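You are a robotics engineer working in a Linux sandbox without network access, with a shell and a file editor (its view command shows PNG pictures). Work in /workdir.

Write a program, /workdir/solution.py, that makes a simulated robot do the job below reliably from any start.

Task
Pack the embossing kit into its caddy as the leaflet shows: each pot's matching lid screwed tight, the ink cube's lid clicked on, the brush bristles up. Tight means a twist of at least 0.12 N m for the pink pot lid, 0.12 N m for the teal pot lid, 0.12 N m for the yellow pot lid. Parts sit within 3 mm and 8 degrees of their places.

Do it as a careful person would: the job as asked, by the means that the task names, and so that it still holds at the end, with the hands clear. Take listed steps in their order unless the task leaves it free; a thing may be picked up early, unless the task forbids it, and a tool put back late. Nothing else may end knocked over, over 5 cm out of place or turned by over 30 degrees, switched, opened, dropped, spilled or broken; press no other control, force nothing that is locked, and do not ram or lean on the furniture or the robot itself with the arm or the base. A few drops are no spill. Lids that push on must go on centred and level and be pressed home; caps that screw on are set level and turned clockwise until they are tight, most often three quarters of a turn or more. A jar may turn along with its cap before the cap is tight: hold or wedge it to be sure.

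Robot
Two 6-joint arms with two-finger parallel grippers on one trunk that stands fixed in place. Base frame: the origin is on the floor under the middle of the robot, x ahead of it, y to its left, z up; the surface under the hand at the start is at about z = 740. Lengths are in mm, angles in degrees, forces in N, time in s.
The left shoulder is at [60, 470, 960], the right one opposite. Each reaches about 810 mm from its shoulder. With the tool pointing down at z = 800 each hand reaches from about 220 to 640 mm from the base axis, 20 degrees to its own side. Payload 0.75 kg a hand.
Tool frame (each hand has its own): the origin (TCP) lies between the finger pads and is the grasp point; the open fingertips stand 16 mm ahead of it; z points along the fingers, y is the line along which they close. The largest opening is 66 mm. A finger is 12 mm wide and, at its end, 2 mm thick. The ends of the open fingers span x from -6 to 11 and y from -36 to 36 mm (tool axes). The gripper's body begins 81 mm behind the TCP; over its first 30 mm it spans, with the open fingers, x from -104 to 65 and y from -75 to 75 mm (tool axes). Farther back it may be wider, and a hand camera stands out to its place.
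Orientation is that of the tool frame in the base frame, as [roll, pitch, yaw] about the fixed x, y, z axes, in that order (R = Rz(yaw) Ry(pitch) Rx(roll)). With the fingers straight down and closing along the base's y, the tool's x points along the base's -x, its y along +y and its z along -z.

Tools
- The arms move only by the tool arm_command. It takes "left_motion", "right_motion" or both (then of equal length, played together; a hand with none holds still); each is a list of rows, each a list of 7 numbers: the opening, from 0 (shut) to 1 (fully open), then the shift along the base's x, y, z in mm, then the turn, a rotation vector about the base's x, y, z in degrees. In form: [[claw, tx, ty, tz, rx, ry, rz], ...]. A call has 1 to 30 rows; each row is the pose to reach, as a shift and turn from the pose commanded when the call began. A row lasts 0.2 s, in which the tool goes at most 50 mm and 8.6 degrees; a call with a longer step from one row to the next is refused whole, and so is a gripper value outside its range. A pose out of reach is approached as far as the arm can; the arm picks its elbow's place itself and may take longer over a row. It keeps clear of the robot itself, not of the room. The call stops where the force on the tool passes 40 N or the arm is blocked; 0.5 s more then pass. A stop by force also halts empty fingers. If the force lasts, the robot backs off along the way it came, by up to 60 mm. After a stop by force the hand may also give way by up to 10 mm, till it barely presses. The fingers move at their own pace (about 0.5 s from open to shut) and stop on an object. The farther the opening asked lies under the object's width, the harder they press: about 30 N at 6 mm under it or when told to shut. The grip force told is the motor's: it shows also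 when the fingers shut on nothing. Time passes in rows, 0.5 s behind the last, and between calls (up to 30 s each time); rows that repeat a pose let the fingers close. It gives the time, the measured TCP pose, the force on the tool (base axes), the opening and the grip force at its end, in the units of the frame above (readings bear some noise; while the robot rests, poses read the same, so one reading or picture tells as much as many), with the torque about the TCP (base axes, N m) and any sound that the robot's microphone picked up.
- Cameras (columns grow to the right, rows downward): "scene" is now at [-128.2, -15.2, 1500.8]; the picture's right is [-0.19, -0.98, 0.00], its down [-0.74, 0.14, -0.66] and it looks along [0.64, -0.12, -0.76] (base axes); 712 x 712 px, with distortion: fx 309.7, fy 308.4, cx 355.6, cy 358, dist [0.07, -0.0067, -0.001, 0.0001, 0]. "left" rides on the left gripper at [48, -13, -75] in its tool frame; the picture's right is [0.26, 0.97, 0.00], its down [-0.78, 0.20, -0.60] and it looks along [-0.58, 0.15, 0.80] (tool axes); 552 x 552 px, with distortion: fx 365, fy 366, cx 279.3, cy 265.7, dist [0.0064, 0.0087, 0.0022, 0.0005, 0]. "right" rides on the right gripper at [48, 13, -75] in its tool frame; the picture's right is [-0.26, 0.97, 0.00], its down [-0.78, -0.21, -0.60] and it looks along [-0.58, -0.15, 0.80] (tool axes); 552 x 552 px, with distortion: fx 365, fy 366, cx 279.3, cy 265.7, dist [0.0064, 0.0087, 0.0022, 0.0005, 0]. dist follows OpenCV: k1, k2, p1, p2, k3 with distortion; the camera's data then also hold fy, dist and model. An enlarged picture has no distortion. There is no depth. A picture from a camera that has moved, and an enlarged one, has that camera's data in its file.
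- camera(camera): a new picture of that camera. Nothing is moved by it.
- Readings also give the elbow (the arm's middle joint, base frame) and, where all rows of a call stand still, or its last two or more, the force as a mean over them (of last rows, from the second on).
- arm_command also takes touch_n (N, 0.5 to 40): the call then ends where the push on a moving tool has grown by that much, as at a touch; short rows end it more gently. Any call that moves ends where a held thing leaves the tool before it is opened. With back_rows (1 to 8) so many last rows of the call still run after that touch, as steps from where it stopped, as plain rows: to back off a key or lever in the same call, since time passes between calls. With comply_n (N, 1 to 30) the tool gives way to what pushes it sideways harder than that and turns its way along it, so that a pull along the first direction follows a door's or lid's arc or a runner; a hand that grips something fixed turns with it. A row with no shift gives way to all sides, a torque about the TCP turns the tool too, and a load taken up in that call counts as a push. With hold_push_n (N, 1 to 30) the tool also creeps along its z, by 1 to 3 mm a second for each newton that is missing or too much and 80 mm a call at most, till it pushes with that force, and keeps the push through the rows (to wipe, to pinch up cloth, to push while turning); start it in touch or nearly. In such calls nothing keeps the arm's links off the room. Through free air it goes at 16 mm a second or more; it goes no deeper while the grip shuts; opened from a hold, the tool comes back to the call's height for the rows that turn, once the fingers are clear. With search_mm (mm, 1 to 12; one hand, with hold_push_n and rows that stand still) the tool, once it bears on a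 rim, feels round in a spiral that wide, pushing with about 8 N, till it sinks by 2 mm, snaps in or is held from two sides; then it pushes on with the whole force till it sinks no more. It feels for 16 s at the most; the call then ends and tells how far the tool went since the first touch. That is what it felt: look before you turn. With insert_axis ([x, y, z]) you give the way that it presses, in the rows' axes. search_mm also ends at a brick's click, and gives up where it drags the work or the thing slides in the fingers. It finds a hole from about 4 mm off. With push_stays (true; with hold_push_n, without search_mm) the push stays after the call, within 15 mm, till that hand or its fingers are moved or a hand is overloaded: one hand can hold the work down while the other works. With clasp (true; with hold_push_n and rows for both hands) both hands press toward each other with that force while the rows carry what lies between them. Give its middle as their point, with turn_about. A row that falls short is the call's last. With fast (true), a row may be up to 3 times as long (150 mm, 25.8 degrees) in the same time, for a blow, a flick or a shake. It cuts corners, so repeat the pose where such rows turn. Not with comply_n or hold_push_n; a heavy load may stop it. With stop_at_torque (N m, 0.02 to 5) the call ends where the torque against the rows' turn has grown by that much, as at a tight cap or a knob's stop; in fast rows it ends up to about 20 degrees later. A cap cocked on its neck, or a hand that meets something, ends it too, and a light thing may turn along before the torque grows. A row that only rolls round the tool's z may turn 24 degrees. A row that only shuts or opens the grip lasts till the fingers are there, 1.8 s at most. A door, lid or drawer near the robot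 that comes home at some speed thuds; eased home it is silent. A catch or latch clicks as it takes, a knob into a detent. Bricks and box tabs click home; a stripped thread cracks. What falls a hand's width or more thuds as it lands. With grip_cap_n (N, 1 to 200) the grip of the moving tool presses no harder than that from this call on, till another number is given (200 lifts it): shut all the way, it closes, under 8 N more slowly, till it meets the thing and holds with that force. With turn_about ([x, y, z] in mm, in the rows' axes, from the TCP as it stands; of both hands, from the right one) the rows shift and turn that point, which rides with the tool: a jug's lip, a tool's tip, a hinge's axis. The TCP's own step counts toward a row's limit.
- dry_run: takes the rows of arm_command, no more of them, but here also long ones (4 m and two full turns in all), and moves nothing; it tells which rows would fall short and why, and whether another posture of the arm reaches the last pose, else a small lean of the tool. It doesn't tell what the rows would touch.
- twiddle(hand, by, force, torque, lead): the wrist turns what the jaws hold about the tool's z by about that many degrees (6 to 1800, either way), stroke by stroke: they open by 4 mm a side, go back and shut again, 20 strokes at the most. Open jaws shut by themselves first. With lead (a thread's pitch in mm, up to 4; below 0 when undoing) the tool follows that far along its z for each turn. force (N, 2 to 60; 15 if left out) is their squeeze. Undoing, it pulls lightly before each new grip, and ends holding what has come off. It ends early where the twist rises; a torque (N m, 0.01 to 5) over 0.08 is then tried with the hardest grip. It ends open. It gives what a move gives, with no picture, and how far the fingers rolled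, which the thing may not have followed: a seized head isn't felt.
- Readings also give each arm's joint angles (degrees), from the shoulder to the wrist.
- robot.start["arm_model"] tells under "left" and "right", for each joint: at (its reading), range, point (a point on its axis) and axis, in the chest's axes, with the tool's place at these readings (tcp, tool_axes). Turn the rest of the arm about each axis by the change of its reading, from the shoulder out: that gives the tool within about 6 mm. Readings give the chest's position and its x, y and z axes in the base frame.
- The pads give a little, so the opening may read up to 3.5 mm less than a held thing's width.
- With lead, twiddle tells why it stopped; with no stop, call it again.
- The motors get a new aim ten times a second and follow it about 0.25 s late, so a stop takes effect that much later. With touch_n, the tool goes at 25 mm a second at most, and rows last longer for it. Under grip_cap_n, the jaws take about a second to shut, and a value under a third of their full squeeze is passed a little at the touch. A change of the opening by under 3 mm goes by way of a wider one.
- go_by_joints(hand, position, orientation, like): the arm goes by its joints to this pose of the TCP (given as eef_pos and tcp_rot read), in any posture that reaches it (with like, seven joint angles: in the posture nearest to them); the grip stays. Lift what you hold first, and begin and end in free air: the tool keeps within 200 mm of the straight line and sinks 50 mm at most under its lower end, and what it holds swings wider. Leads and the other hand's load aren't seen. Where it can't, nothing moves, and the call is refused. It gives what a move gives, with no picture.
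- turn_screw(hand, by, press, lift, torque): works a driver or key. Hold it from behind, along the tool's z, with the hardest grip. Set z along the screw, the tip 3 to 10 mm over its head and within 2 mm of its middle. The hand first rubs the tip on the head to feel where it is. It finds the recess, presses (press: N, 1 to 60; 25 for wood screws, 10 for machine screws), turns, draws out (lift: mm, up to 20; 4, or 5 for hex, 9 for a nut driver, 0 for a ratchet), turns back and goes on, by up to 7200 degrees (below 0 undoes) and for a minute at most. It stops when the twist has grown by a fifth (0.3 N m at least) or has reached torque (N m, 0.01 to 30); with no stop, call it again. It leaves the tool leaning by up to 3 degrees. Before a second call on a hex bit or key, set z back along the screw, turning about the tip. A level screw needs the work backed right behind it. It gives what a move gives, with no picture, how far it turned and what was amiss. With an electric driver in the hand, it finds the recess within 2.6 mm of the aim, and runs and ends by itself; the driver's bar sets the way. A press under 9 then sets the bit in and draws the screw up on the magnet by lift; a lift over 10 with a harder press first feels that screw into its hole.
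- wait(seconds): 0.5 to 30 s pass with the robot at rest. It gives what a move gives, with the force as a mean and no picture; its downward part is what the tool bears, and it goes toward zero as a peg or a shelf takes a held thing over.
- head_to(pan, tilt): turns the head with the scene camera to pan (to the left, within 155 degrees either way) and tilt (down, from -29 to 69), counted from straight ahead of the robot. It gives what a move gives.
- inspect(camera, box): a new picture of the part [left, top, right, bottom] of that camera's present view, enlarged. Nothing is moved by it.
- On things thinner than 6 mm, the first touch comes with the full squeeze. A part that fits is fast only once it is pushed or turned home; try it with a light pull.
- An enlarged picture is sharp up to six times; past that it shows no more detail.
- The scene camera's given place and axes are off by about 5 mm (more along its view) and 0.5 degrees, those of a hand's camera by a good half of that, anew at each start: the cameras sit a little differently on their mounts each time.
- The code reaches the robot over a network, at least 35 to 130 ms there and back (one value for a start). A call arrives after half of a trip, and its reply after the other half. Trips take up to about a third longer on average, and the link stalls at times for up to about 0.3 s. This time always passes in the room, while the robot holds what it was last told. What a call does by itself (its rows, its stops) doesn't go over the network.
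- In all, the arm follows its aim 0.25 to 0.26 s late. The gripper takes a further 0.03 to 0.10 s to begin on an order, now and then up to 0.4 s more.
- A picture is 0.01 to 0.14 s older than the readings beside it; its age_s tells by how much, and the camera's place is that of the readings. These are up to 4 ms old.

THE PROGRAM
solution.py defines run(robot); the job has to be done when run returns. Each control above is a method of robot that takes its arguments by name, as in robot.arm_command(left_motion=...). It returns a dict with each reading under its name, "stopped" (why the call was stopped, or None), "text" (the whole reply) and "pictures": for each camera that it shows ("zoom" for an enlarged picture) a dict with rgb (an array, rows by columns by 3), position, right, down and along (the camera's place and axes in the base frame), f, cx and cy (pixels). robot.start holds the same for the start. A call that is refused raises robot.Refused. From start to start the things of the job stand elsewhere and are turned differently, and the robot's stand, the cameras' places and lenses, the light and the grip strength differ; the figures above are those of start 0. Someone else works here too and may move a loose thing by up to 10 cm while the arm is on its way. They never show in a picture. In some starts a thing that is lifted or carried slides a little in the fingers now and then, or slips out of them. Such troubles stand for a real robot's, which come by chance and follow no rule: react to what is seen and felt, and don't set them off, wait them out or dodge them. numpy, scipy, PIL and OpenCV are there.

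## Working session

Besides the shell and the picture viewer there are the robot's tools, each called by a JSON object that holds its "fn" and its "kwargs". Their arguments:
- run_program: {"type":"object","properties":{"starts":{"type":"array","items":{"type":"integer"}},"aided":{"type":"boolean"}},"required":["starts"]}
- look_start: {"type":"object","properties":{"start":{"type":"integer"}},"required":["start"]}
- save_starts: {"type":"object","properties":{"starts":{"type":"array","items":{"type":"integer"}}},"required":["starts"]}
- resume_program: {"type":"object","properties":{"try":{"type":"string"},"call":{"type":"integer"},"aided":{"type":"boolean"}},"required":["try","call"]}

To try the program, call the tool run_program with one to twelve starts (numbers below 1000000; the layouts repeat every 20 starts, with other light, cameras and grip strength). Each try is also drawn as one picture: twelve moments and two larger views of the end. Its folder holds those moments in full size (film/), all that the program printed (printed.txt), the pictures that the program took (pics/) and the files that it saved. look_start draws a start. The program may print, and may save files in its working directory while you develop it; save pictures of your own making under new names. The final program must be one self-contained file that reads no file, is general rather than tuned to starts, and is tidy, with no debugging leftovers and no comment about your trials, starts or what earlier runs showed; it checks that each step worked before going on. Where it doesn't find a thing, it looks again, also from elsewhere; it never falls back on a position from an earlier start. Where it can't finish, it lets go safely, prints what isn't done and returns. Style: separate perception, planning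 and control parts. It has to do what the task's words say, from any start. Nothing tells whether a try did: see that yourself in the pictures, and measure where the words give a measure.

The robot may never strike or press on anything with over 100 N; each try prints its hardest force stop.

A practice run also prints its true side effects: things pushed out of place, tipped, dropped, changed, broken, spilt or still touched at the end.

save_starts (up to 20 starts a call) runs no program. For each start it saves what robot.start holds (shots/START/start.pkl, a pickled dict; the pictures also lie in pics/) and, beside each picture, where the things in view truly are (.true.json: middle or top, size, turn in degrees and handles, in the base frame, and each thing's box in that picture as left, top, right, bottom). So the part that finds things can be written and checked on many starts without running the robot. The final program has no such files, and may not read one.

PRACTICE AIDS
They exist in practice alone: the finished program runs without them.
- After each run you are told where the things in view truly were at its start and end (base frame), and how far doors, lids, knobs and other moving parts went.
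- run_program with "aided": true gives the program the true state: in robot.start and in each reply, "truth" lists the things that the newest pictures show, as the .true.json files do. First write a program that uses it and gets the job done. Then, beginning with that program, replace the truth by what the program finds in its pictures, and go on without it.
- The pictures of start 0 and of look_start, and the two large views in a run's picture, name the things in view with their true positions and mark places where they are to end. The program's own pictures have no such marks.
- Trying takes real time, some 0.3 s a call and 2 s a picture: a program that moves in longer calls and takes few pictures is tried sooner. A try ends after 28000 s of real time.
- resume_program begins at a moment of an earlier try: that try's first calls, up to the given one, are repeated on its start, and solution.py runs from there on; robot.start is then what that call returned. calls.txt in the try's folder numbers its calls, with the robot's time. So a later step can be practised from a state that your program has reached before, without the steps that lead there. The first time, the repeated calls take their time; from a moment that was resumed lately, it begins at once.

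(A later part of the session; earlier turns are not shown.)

```bash
cd /workdir && ls && wc -l src/*.py && cat build.py && cat lg.sh
```

```text
an1.py
build.py
cadba.py
cadfit.py
cadfits.pkl
cadfits2.pkl
cls.py
dev.py
dims.py
ed.py
finfit.py
fr.py
fr2.py
fr3.py
intr.py
intr2.py
kin.py
kinfit.py
kp.py
lg.sh
mont.py
old
ov.py
pics
qs.py
rec.py
rect.py
replay.py
runs
shots
solution.py
src
start0
steps_all.pkl
t1.py
t2.py
t3.py
t4.py
t5.py
t6.py
tl.py
truth_all.txt
v
x
x13.py
xarm.py
xlib.py
   72 src/a_base.py
   94 src/b_kin.py
  302 src/c_shapes.py
  272 src/d_views.py
  256 src/e_eyes.py
   97 src/f_hand.py
  207 src/g_plan.py
  162 src/h_arm.py
  321 src/i_job.py
 1783 total
"""build.py final | dev [steps=N] [resume=TRY:CALL] [extra=file]"""
import sys,glob,base64
s=''.join(open(f).read() for f in sorted(glob.glob('src/*.py')))
if sys.argv[1]=='dev':
    s+=open('dev.py').read()
    for a in sys.argv[2:]:
        k,v=a.split('=')
        if k=='steps': s+=f'G.stop_steps={v}\n'
        if k=='resume':
            t,c=v.split(':'); s+=f'G.resume={base64.b64encode(open(f"runs/{t}/state_{c}.pkl","rb").read())!r}\n'
        if k=='extra': s+=open(v).read()
compile(s,'solution.py','exec'); open('solution.py','w').write(s); print(len(s.splitlines()),'lines')
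#!/bin/bash
# lg.sh try from to [extra exclude pattern]
awk -v a=$2 -v b=$3 '/^\[/{n=substr($0,2,4)+0} n>=a&&n<=b' runs/$1/log.txt | grep -v -E "= go |^ {20}|= survey|${4:-XXXX}" | sed -E 's/^\[ *([0-9]+) +[0-9.]+\] */\1 /; s/\(0\.[0-9]s\)//; s/array//g; s/  +/ /g; s/\[ /[/g' | cut -c1-${W:-200}
```

```bash
cd /workdir && cat src/i_job.py
```

```text
# ---------------------------------------------------------------- control: what a hand does

LIFT = 24
TIGHT = 0.125       # N m
THREAD = 530        # degrees that surely run a lid down its thread
LOST_MOTION = 10    # degrees of a stroke that only bend the fingers
TIPS_APART = 31     # the opening with which both fingertips bear on a lid


class Hand:
    """Takes, sets down and fastens parts, guided by its own camera."""

    def __init__(self, robot, world, side):
        self.world, self.arm = world, Arm(robot, side)
        self.camera, self.reach = HandCamera(robot, world, self.arm.model), Reach(world, self.arm.model)
        self.load = self.origin = None
        self.calibrated = False

    def go(self, joints):
        arm, berth = self.arm, BERTH if self.calibrated else 35
        if not arm.anchored:
            arm.anchor()
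        arm.travel(self.reach.path(arm.joints, joints, max(arm.gap, arm.opening), self.load, berth))

    def park(self):
        self.arm.opening = OPENING
        if np.abs(self.arm.joints - self.reach.parked).max() > 8:
            self.go(self.reach.parked)

    def look(self):
        """Take a picture, and see in it how the load lies in the fingers by now."""
        self.camera.look(self.arm.gap)
        if self.load:
            self.check_grip(self.load.part)
            self.load = self.load._replace(grasp=self.camera.grasp_on(self.load), cost=0.0)

    def grips(self, part):
        return -5 < self.arm.gap - part.width < 2.5

    def check_grip(self, part):
        if not self.grips(part):
            raise Setback(f"the {part.name} is not between the fingers")

    def calibrate(self):
        """Look at the caddy in several postures, to learn how the readings differ from the truth."""
        self.camera.sightings, seen = [], 0
        for joints in itertools.islice(self.reach.lookouts(self.world.caddy.frame[:3, 3], 280), 12):
            self.go(joints)
            self.look()
            seen += self.camera.calibrate()
            if seen == 6:
                break
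        if seen < 4 or np.abs(self.camera.misses()).max() > 12:
            raise Setback(f"the {self.arm.side} hand's views of the caddy don't agree")
        self.calibrated = True

    def inspect(self, thing, tool, point):
        """Measure a thing from nearby, with the hand turned as it will be there."""
        self.go(self.reach.viewpoint(tool, point, self.arm.gap, self.load))
        self.look()
        self.camera.measure(thing, self.load)

    def posture(self, hold, frame, give, near=None):
        cost, tool = self.reach.posture(hold, frame, give, near)
        if cost == np.inf:
            raise Setback(f"the hand has no room at the {hold.part.name}")
        return tool

    def come_down(self, goal, spot, opening):
        """Bring the fingers down to a pose, minding a spot between them; tells that spot in the tool frame."""
        arm, point = self.arm, apply(inverse(goal), spot)
        arm.opening = opening
        self.go(self.reach.joints(raised(goal, 14)))
        arm.home_in(goal, point, 0.8)
        if arm.lower(goal, point) > 4:
            raise Setback("the fingers meet something on their way down")
        return point

    def let_go(self, part):
        self.load = None
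        self.arm.relax()
        if self.arm.opening == 0:
            self.arm.grip(part.width + SLACK)
        self.arm.glide(PADS, way_up(self.arm.tool) * 20, 6)

    def pick(self, hold):
        part, arm, expected = hold.part, self.arm, hold.part.frame
        goal = self.posture(hold, part.frame, TAKING)
        self.inspect(part, goal, apply(part.frame, part.grip))
        if self.world.sits(part) or lean(inverse(expected) @ part.frame) > 15:
            raise Setback(f"the {part.name} does not lie as it seemed")
        self.come_down(self.posture(hold, part.frame, TAKING, goal), apply(part.frame, part.grip), part.width + SLACK)
        arm.grip(0)
        self.check_grip(part)
        self.load = hold._replace(grasp=inverse(squared_up(inverse(arm.tool) @ part.frame, part)))
        self.origin = self.reach.joints(nudged(arm.tool, Z * LIFT))
        part.frame, part.turned = None, 0
        arm.glide(PADS, Z * LIFT, 5)
        self.look()

    def hover(self, rest, goal, height):
        """Hold the load above a pose, however it has slid in the fingers; tells the tool's pose down there."""
        for _ in range(4):
            grasp = self.load.grasp
            goal = self.posture(self.load, rest, LEAVING, goal)
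            self.go(self.reach.joints(raised(goal, height)))
            self.look()
            if np.linalg.norm(step_between(grasp, self.load.grasp)) < 3:
                return goal @ inverse(grasp) @ self.load.grasp
        raise Setback(f"the {self.load.part.name} keeps sliding in the fingers")

    def put(self, rest=None):
        """Set the load down in a pose, or else in its place, which is measured first."""
        world, arm, part = self.world, self.arm, self.load.part
        goal = self.posture(self.load, world.place_of(part) if rest is None else rest, LEAVING)
        if rest is None:
            self.inspect(part.under or world.caddy, goal, apply(world.place_of(part), part.foot + Z * part.entry))
            rest = part.under.frame @ pose(part.place - part.under.place) if part.under else world.place_of(part)
        goal = self.hover(rest, goal, part.entry + 10)
        foot = apply(inverse(self.load.grasp), part.foot)
        arm.lower(goal, foot, part.entry + 5)
        arm.home_in(goal, foot, 0.4)
        arm.clicked = False
        for radius in (2, 3.5, 5, None):
            if arm.lower(goal, foot) < min(part.entry - 3, 5):
                break
            if radius is None:
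                raise Setback(f"the {part.name} does not go in")
            arm.rub(goal, foot, radius)
        if part.under:
            arm.press(foot, 4)
            part.fastened = arm.clicked and not part.round
        part.frame = rest
        self.let_go(part)

    def put_back(self):
        """Set a load down where it was taken from."""
        if self.load:
            self.go(self.origin)
            self.arm.glide(PADS, -Z * (LIFT - 2), 4)
            self.let_go(self.load.part)

    def click_on(self, hold):
        """Press the ink cube's lid home with the fingertips."""
        lid, arm = hold.part, self.arm
        goal = self.posture(hold, lid.frame, 0)
        self.inspect(lid, goal, lid.frame[:3, 3])
        arm.clicked = False
        tips = self.come_down(self.posture(hold, lid.frame, 0, goal), apply(lid.frame, -lid.foot), TIPS_APART)
        arm.press(tips, 14)
        lid.fastened = arm.clicked
        self.let_go(lid)
        if not lid.fastened:
            raise Setback(f"the {lid.name} has not clicked")

    def bear_on(self, lid, stroke, force):
        """Press the fingertips on a screw lid, ready for a stroke; tells their middle in the tool frame."""
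        self.arm.opening = OPENING
        self.inspect(lid, stroke.start, lid.frame[:3, 3])
        self.world.shift_caddy_under(lid)
        if not self.world.sits(lid):
            raise Setback(f"the {lid.name} is askew")
        tips = self.come_down(nudged(stroke.start, lid.frame[:3, 3]), lid.frame[:3, 3] - lid.foot, TIPS_APART)
        self.arm.press(tips, force)
        return tips

    def turning(self, lid, stroke, angle, pace):
        """The joint angles of a stroke that begins at the present ones."""
        path = np.array([self.reach.joints(pose(lid.frame[:3, 3], turn(-Z * share)) @ stroke.start)
                         for share in np.linspace(0, angle, int(angle / pace) + 2)])
        return path[1:] - path[0] + self.arm.joints

    def screw_on(self, lid, stroke):
        """Screw a lid tight from above. The pressure on it wedges the pot against the floor of its well."""
        while lid.turned < THREAD:
            angle = min(stroke.angle, THREAD - lid.turned + 2 * LOST_MOTION)
            force = 10 if lid.turned + angle < 360 else 23
            self.arm.press(self.bear_on(lid, stroke, force), force, self.turning(lid, stroke, angle, 7))
            lid.turned += angle - LOST_MOTION
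            self.let_go(lid)
        tips = self.bear_on(lid, stroke, 25)
        lid.fastened = self.arm.meets_torque(TIGHT, tips, 25, self.turning(lid, stroke, min(stroke.angle, 50), 2.5))
        self.let_go(lid)
        if not lid.fastened:
            lid.turned -= 120
            raise Setback(f"the {lid.name} does not feel tight")

    def recover(self):
        """Get clear of whatever the hand is at, keeping a load that is still well held."""
        arm = self.arm
        if self.load and not self.grips(self.load.part):
            self.load = None
        if self.reach.room([arm.tool], self.reach.balls(arm.gap, self.load)).min() < BERTH:
            arm.relax()
            if not self.load and arm.opening == 0:
                arm.grip(min(arm.gap + SLACK, OPENING))
            arm.glide(PADS, way_up(arm.tool) * 25, 6)


# ---------------------------------------------------------------- control: the job

class Job:
    """Packs part after part, in the leaflet's order, with a new look at the table before each step."""

    MOST_STEPS = 12     # for one part

    def __init__(self, robot):
        self.robot, self.world = robot, World()
        self.head = HeadCamera(robot, self.world)
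        self.hands = [Hand(robot, self.world, side) for side in ("left", "right")]
        self.hand_of = {hand.reach: hand for hand in self.hands}
        self.steps = Counter()

    def undone(self):
        return [part for part in self.world.parts if not self.world.sits(part) or part.under and not part.fastened]

    def next_part(self):
        undone = self.undone()
        return next((part for part in undone
                     if self.steps[part] < self.MOST_STEPS and part.under not in undone and not part.fastened), None)

    def take_stock(self):
        for hand in self.hands:
            hand.park()
        if self.world.board.frame is None:
            self.head.look_round()
        self.head.survey()

    def hunt(self, part):
        """Look for a part with the hands' cameras, from all round the board."""
        for x, y in grid((0, 170, -170), (0, 250, -250, 450, -450)):
            point = self.world.board.frame[:3, 3] + [x, y, 0]
            hand, other = self.hands[::1 if point[1] > 0 else -1]
            for joints in itertools.islice(hand.reach.lookouts(point, 350), 1):
                other.park()
                hand.go(joints)
                hand.look()
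                part.frame = find(self.world, hand.camera.clear_view(), part)
                if part.frame is not None:
                    return hand.park()
        self.steps[part] += self.MOST_STEPS // 2
        raise Setback(f"the {part.name} is nowhere to be seen")

    def carry(self, part):
        """Bring a part to its place, or to a spot from where the next move can."""
        holds = usable(all_holds(part, self.hand_of), part.frame, TAKING)
        if not holds:
            raise Setback(f"no hand can get at the {part.name}")
        hold, rest = route(self.world, self.hand_of, holds)
        hand = self.hand_of[hold.reach]
        hand.pick(hold)
        hand.put(rest)

    def carry_on(self, hand):
        """Try again to set down a load; after two tries it is put aside, to be gripped afresh."""
        self.steps[hand] += 1
        if self.steps[hand] > 4:
            return hand.put_back()
        hand.go(hand.origin)
        self.head.find_caddy(self.head.look_closely())
        hand.look()
        hand.put(route(self.world, self.hand_of, [hand.load], self.steps[hand] <= 2)[1])

    def fasten(self, lid):
        if lid.round:
            strokes = [stroke for reach in self.hand_of for stroke in reach.strokes(lid)]
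            for stroke in sorted(strokes, key=lambda stroke: -stroke.merit):
                return self.hand_of[stroke.reach].screw_on(lid, stroke)
        else:
            holds = [Hold(lid, reach, touch_at(lid, pitch)) for reach in self.hand_of for pitch in range(-50, 60, 10)]
            for hold in usable(holds, lid.frame, 0):
                return self.hand_of[hold.reach].click_on(hold)
        raise Setback(f"no hand can fasten the {lid.name}")

    def step(self):
        """Do the next thing there is to do; tells whether there was one."""
        for hand in self.hands:
            hand.recover()
            if hand.load:
                self.carry_on(hand)
                return True
            self.steps[hand] = 0
        self.take_stock()
        for hand in self.hands:
            if not hand.calibrated:
                hand.calibrate()
                return True
        part = self.next_part()
        if part:
            self.steps[part] += 1
            if part.frame is None:
                self.hunt(part)
            if not self.world.sits(part):
                self.carry(part)
            elif part.under:
                self.fasten(part)
        return part is not None

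    def attempt(self, action):
        """What an action tells; True after a setback."""
        try:
            return action()
        except (Setback, self.robot.Refused) as setback:
            print(f"Setback: {setback}")
            return True

    def run(self):
        for _ in range(self.MOST_STEPS * len(self.world.parts)):
            if not self.attempt(self.step):
                break
        for hand in self.hands:
            for action in (hand.recover, hand.put_back, hand.park):
                self.attempt(action)
        undone = ", ".join(part.name for part in self.undone())
        print(f"Not done: {undone}." if undone else "The kit is packed.")


def run(robot):
    Job(robot).run()
```

```bash
cd /workdir && cat src/h_arm.py src/g_plan.py
```

```text
# ---------------------------------------------------------------- control: one arm

STIFFNESS = np.array([43, 265, 227, 78, 37, 10.4])          # of the joints' servos, N m per radian
WRIST, SHOULDER_AND_WRIST = [3, 4, 5], [1, 3, 4, 5]


class Arm:
    """Moves one arm along joint paths, allowing for the lag of its soft joints."""

    def __init__(self, robot, side):
        self.robot, self.side, self.reply = robot, side, robot.start
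        self.model = ArmModel(robot.start, side)
        self.opening = OPENING
        self.command, self.anchored = self.joints, False
        self.clicked = False

    def reading(self, name):
        return np.array(self.reply[f"{self.side}_{name}"])

    @property
    def joints(self):
        return self.model.chain.solve(pose_read(self.reply, self.side))

    @property
    def tool(self):
        return self.model.tool(self.joints)

    @property
    def gap(self):
        return float(self.reading("finger_gap"))

    def lag(self, q, way):
        """By how much the command leads each joint while that moves the given way, or rests."""
        reach = np.linalg.norm((self.model.chain.links(q)[1][3] - self.model.chain.shoulder)[:2])
        up = np.array([0.1, -0.45, -0.1, 0.08, 0.05, 0.1])
        down = np.array([-0.1, -0.0044 * reach, -0.65, -0.08, -0.05, -0.1])
        return (up + down + np.sign(way) * (up - down)) / 2

    def yielding(self, q, point):
        """By how much the command leads each joint per newton with which a point of the tool presses down."""
        return np.degrees(-np.degrees(self.model.chain.slopes(q, point)[2]) / 1000 / STIFFNESS)

    def anchor(self):
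        """Make the commanded pose known again, by commanding the present one outright."""
        self.command = self.joints + self.lag(self.joints, 0)
        goal = self.model.chain.forward(self.command)
        with contextlib.suppress(self.robot.Refused):
            self.reply = self.robot.go_by_joints(
                hand=self.side, position=goal[:3, 3].tolist(), like=self.reading("joint angles").tolist(),
                orientation=Rotation.from_matrix(goal[:3, :3]).as_euler("xyz", degrees=True).tolist())

    def send(self, steps, **options):
        rows = [[min(self.opening / OPENING, 1.0), *map(float, step)] for step in steps]
        self.reply = self.robot.arm_command(**{f"{self.side}_motion": rows}, **options)
        self.clicked |= bool(re.search("heard.*(snap|click)", self.reply["text"]))
        if self.reply["stopped"] or "out of reach" in self.reply["text"]:
            raise Setback(self.reply["stopped"] or f"the {self.side} arm fell short")

    def play(self, commands, rest=1, **options):
        """Command these joint angles one after the other."""
        if not self.anchored:
            self.anchor()
        aims = [self.model.chain.forward(self.command)]
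        for command in commands:
            step = step_between(aims[-1], self.model.chain.forward(command))
            count = int(max(np.linalg.norm(step[:3]) / 48, np.linalg.norm(step[3:]) / 8.3)) + 1
            aims += [nudged(aims[-1], step * (i + 1) / count) for i in range(count)]
        aims += aims[-1:] * rest
        self.anchored = False
        for first in range(0, len(aims) - 1, 30):
            self.send([step_between(aims[first], aim) for aim in aims[first + 1:first + 31]], **options)
        self.command, self.anchored = [self.command, *commands][-1], True

    def follow(self, path, rest=1):
        """Move along joint angles."""
        start = last = self.joints
        resting = np.abs(path - start).max(0) < 0.01
        lag, commands = np.where(resting | (not self.anchored), self.lag(start, 0), self.command - start), []
        for q in path:
            way = q - last
            moving, wanted = np.abs(way) > 0.05, self.lag(q, way)
            lag = np.where(moving & ((np.abs(q - start) > 1.5) | ((wanted - lag) * way > 0)), wanted, lag)
            last = np.where(moving, q, last)
            commands.append(q + lag)
        self.play(commands, rest)

    def travel(self, path):
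        """Move along joint angles at an even pace, easing in and out, and come to rest."""
        tools = [self.model.tool(q) for q in path]
        steps = np.array([step_between(a, b) for a, b in zip(tools, tools[1:])])
        rows = np.maximum(np.linalg.norm(steps[:, :3], axis=1) / 22, np.linalg.norm(steps[:, 3:], axis=1) / 5)
        rows = np.r_[0, np.cumsum(rows + 1e-6)]
        marks = rows[-1] * np.sin(np.linspace(0, np.pi / 2, int(rows[-1]) + 5)[1:]) ** 2
        self.follow(np.array([np.interp(marks, rows, angles) for angles in path.T]).T, rest=2)
        if np.abs(self.joints - path[-1]).max() > 4:
            self.anchored = False
            raise Setback(f"the {self.side} arm has not arrived")

    def glide(self, point, shift, pace, joints=SHOULDER_AND_WRIST, facing=None):
        """Shift a point of the tool a short way, leaving the joints that stick most at rest."""
        start = self.joints
        goal = self.model.joints_for_shift(start, point, shift, joints, facing)
        self.follow(np.linspace(start, goal, int(np.linalg.norm(shift) / pace) + 2)[1:])

    def miss(self, goal, point):
        """How far a point of the tool is beside the line through its goal, and how far above that goal."""
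        miss = apply(self.tool, point) - apply(goal, point)
        height = miss @ way_up(goal)
        return miss - height * way_up(goal), height

    def home_in(self, goal, point, tolerance):
        """Bring a point of the tool onto the line through its goal, with the wrist alone."""
        way, swing = way_up(goal), goal[:3, 2]
        for tolerance in np.geomspace(tolerance, 2, 8):
            aside = self.miss(goal, point)[0]
            if np.linalg.norm(aside) < tolerance:
                return
            self.glide(point, way * (aside @ swing) / (way @ swing) - aside, 10, WRIST, goal)
        raise Setback(f"the {self.side} hand does not get to its place")

    def lower(self, goal, point, height=0.0):
        """Let a point of the tool gently down to some height above its goal; tells at which height it ends."""
        softness = -self.model.chain.slopes(self.joints, point)[2] @ self.yielding(self.joints, point)
        (aside, now), stalls = self.miss(goal, point), 0
        while now > height + 0.7 and stalls < 2:
            step, before = min(np.clip(3.5 * softness, 2.5, 5), now - height), now
            self.glide(point, -aside - step * way_up(goal), 4, facing=goal)
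            aside, now = self.miss(goal, point)
            stalls = stalls + 1 if before - now < 0.2 * step + 0.2 else 0
        return now

    def grip(self, opening):
        self.opening = opening
        self.play([], rest=4)

    def press(self, point, force, path=(), **options):
        """Press down with a point of the tool by leading the soft joints, perhaps along joint angles."""
        path = [self.joints, *path]
        commands = [q + self.lag(q, path[-1] - path[0] + 1.5) + force * self.yielding(q, point) for q in path]
        self.play([*np.linspace(self.command, commands[0], 2 + force // 6)[1:-1], *commands], rest=2, **options)

    def meets_torque(self, torque, *pressing):
        """Press along joint angles until the turn is resisted with a torque; tells whether it is."""
        try:
            self.press(*pressing, stop_at_torque=torque)
        except Setback as stop:
            if "torque" not in str(stop):
                raise
            return True
        return False

    def relax(self):
        """Stop pressing, and stay."""
        self.follow([self.joints])

    def rub(self, goal, point, radius):
        """Lead a point of the tool round its goal while pressing lightly, so that a load finds its way in."""
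        start, aside = self.joints, self.miss(goal, point)[0]
        shifts = [np.r_[radius * bearing, 0] - aside for bearing in (*COMPASS, COMPASS[0], np.zeros(2))]
        self.press(point, 3, [self.model.joints_for_shift(start, point, shift, WRIST, goal) for shift in shifts])


# ---------------------------------------------------------------- planning

# Joint ranges that keep clear of the stops, the stretched elbow and the straight wrist.
LOWEST, HIGHEST = np.array([-170, -60, 27, -100, 19, -168]), np.array([170, 68, 150, 100, 120, 168])
DOWNWARD = np.diag([-1.0, 1, -1])
MOST_TILT = 62
SLACK = 13          # how much wider than a part the fingers open
BERTH = 10          # the room that is kept on the way


class Hold(NamedTuple):
    """A way to hold a part: with which arm, and the tool's pose in the part's frame."""
    part: Part
    reach: "Reach"
    grasp: np.ndarray
    cost: float = 0.0

    @property
    def cage(self):
        return apply(inverse(self.grasp), self.part.cage)


class Stroke(NamedTuple):
    """A way to turn a lid: with which arm, from which pose relative to the lid's centre, and how far."""
    merit: float
    reach: "Reach"
    start: np.ndarray
    angle: float


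def grasp_at(part, pitch):
    """The tool's pose in a part's frame when it holds the part at a slant."""
    slant = np.radians(pitch)
    tip = np.array([PADS[0] + 3 * np.clip(2 * np.sin(slant), -1, 1), 0, FINGERTIP])
    pinch = tip - part.bite * np.array([np.sin(slant), 0, max(abs(np.cos(slant)), 0.75)])
    return pose(part.grip, turn(-Y * pitch) @ DOWNWARD) @ pose(-pinch)


def touch_at(lid, pitch):
    """The tool's pose in a lid's frame when both fingertips bear on its top at a slant."""
    tip = np.array([np.interp(pitch, [-1, 0, 1], [-1.6, 0, 8.4]), 0, FINGERTIP])
    return pose(-lid.foot, turn(-Y * pitch) @ DOWNWARD) @ pose(-tip)


def way_up(tool):
    """The steepest direction in which the open fingers slide off what is between them."""
    return unit(Z - tool[2, 1] * tool[:3, 1])


def raised(tool, height):
    return nudged(tool, way_up(tool) * height)


class Reach:
    """What one arm can get at, and by which way."""

    def __init__(self, world, model):
        self.world, self.model = world, model
        self.parked = model.joints(pose(model.chain.shoulder + [200, 0, 60], DOWNWARD))

    def balls(self, gap, load=None):
        """Centres and radii of balls that cover the hand, in the tool frame."""
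        balls = [(*corner, 0.8 + length / 15) for length in (0, 10, 22, 35, 50, 70) for side in (1, -1)
                 for corner in finger_corners(gap, side, length)[4:]]
        balls += [(x, y, -101, 30) for x in (-15, 15) for y in (-55, 0, 55)]
        balls += [(52, self.model.mount[1, 3], -82, 24), (-82, 0, -105, 38), (-50, 0, -125, 33),
                  (0, 0, -140, 53), (0, 0, -200, 53)]
        return np.array(balls + ([(*point, 2) for point in load.cage[::6]] if load else []))

    def room(self, tools, balls, *ignored):
        """The free distance round each ball at each pose of the tool."""
        return self.world.distance([apply(tool, balls[:, :3]) for tool in tools], *ignored) - balls[:, 3]

    def strain(self, tool):
        """How awkward a pose of the tool is for the arm; infinite if it can't be taken."""
        tilt = 180 - lean(tool)
        if tilt > MOST_TILT:
            return np.inf
        q = self.model.joints(tool)
        margins = np.minimum(q - LOWEST, HIGHEST - q)
        if margins.min() < 0:
            return np.inf
        return (tilt / 45) ** 2 + 1.5 * np.exp(-margins / [5, 2, 6, 8, 7, 8]).sum() + np.sum((q[[3, 5]] / 250) ** 2)

    def postures(self, tools, part, give):
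        """The cost of each pose at a part, and that pose raised by up to so much until the hand is clear."""
        balls, rises = self.balls(part.width + SLACK), np.arange(0, give + 0.1, 0.75)
        for tool in tools:
            cost = self.strain(tool)
            if cost < np.inf:
                room = self.room([raised(tool, rise) for rise in (*rises, give + 4, 25)], balls, part)
                clear = room[:-2].min(1) > 0
                rise = rises[np.argmax(clear)]
                cost += rise / 6 + np.exp(-room[-2:].min() / 2.5) if clear.any() else np.inf
                tool = raised(tool, rise)
            yield cost, tool

    def posture(self, hold, frame, give, near=None):
        """The cost and the tool's pose of the best way to hold a part in a pose, preferably near another."""
        options = self.postures([frame @ like @ hold.grasp for like in hold.part.likes], hold.part, give)
        if near is not None:
            options = [(cost + np.linalg.norm(step_between(near, tool)[3:]) / 15, tool) for cost, tool in options]
        return min(options, key=lambda option: option[0])

    def joints(self, tool):
        return np.clip(self.model.joints(tool), LOWEST - 3, HIGHEST + 1)

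    def path(self, start, goal, gap, load=None, berth=BERTH):
        """Joint angles that lead up, across and down again, no higher than is needed."""
        ends, balls = [self.model.tool(start), self.model.tool(goal)], self.balls(gap, load)
        for level in min(end[2, 3] for end in ends) + np.arange(0, 330, 12):
            up, down = ([q, *(self.joints(raised(end, rise)) for rise in np.arange(level - end[2, 3], 0.1, -12)[::-1])]
                        for q, end in zip((start, goal), ends))
            across = np.linspace(up[-1], down[-1], int(np.abs((down[-1] - up[-1]) / [1, 1, 2, 3, 3, 6]).max()) + 2)
            if self.room(map(self.model.tool, across), balls).min() > berth:
                return np.array([*up, *across, *down[::-1]])
        raise Setback(f"the {self.model.side} hand has no free way")

    def viewpoint(self, tool, point, gap, load=None):
        """Joint angles at which the hand, turned as in a pose, sees a point past its fingers and its load."""
        ahead, distance = (20, 110) if load else (2, 55)
        for more in range(0, 150, 10):
            q = self.joints(pose(point, tool[:3, :3]) @ pose([-ahead, 0, -distance - more]))
            if self.room([self.model.tool(q)], self.balls(gap, load)).min() > BERTH + 4:
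                return q
        raise Setback(f"the {self.model.side} hand has no place to look from")

    def lookouts(self, point, distance):
        """Joint angles from which the camera sees a point, each as unlike those before it as can be."""
        aiming = pose(-Z * distance, turn(-X * 14)) @ inverse(self.model.mount)
        tools = [pose(point, turn(Z * bearing) @ turn(Y * slant) @ DOWNWARD @ turn(Z * roll)) @ aiming
                 for bearing, slant, roll in grid(range(0, 360, 30), (5, 25, 45), range(0, 360, 30))]
        tools = sorted((tool for tool in tools if self.strain(tool) < 2), key=self.strain)
        rooms = self.room(tools, self.balls(OPENING)).min(1) if tools else []
        options = np.array([self.joints(tool) for tool, room in zip(tools, rooms) if room > 45])
        unlike = np.full(len(options), np.inf)
        for _ in options:
            q = options[np.argmax(unlike)]
            unlike = np.minimum(unlike, np.linalg.norm((options - q) * [2, 2, 1, 1, 1, 0.6], axis=1))
            yield q

    def strokes(self, lid):
        """For each slant of the hand, its longest clockwise turn on a lid."""
        for pitch in range(-40, 60, 10):
            tools = [pose(lid.frame[:3, 3], turn(-Z * yaw)) @ touch_at(lid, pitch) for yaw in range(0, 360, 5)]
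            free = np.array([cost < np.inf for cost, _ in self.postures(tools, lid, 0)])
            joints = np.array([self.model.joints(tool) for tool in tools])
            steps = np.roll(joints, -1, 0) - joints
            # The shoulder must not rise in a stroke: its friction would upset the pressure on the lid.
            smooth = free & np.roll(free, -1) & (np.abs(steps).max(1) < 15) & (steps[:, 1] > -0.15)
            runs = [np.argmin(np.roll(smooth, -first)) for first in range(len(tools))]
            angle = min(5 * max(runs) - 10, 280)
            first = (np.argmax(runs) + (5 * max(runs) - angle) // 10) % len(tools)
            if angle >= 20:
                merit = min(angle, 100) - 1.2 * abs(pitch) - 5 * self.strain(tools[(first + angle // 10) % len(tools)])
                yield Stroke(merit, self, nudged(tools[first], -lid.frame[:3, 3]), angle)


TAKING, LEAVING = 3, 6      # how far above its best height a part may be gripped, and let go


def all_holds(part, reaches):
    return [Hold(part, reach, grasp_at(part, pitch), min(((pitch - part.pitch) / (25 if part.pitch else 90)) ** 2, 3))
            for reach in reaches for pitch in range(-180, 180, 10)]


def usable(holds, frame, give):
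    """Those holds that also work with the part in this pose, the cheapest first."""
    holds = [hold._replace(cost=hold.cost + hold.reach.posture(hold, frame, give)[0]) for hold in holds]
    return sorted((hold for hold in holds if hold.cost < np.inf), key=lambda hold: hold.cost)


def free_spots(world, part, reaches, count):
    """Bare spots of the board that lie well for some arms."""
    spots = apply(world.board.frame, grid(range(-110, 111, 20), range(-320, 321, 20), [world.board.height / 2]))
    room = world.distance(spots + Z * 10, world.board, part, table=False)
    span = np.array([np.linalg.norm((spots - reach.model.chain.shoulder)[:, :2], axis=1) for reach in reaches])
    merit = np.where(room > part.radius + 12, room - np.abs(span - 480).max(0) / 3, -np.inf)
    for _ in range(count):
        best = spots[np.argmax(merit)]
        if merit.max() > -np.inf:
            yield best
        merit[np.linalg.norm(spots - best, axis=1) < 50] = -np.inf


def route(world, reaches, holds, direct=True):
    """The best of some holds, and where to set the part down on its way; None if it goes straight to its place."""
    part, place = holds[0].part, world.place_of(holds[0].part)
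    moves = [(hold.cost, hold, None) for hold in usable(holds, place, LEAVING)[:1] if direct]
    if moves and moves[0][0] < 4:
        return moves[0][1:]
    onward = usable(all_holds(part, reaches), place, LEAVING)
    spots = [*free_spots(world, part, [holds[0].reach, onward[0].reach], 5)] if onward else []
    upright = [part.resting(spot, turn(Z * yaw)) for spot in spots for yaw in range(0, 1 if part.round else 90, 30)]
    lying = [part.resting(spot, turn(Z * yaw) @ turn(Y * 90)) for spot in spots[:3] for yaw in range(0, 360, 30)]
    if part is world.brush:
        upright = world.sockets(part)[1:]
    for rests in (upright, lying):
        for rest in rests:
            for arrival in usable(holds, rest, LEAVING)[:1]:
                moves += [(arrival.cost + hold.cost + 2, arrival, rest) for hold in usable(onward, rest, TAKING)[:1]]
        if moves:
            return min(moves, key=lambda move: move[0])[1:]
        onward += [hold for rest in upright[:2] for hold in usable(all_holds(part, reaches), rest, LEAVING)]
    raise Setback(f"the {part.name} can't be brought to its place")
```

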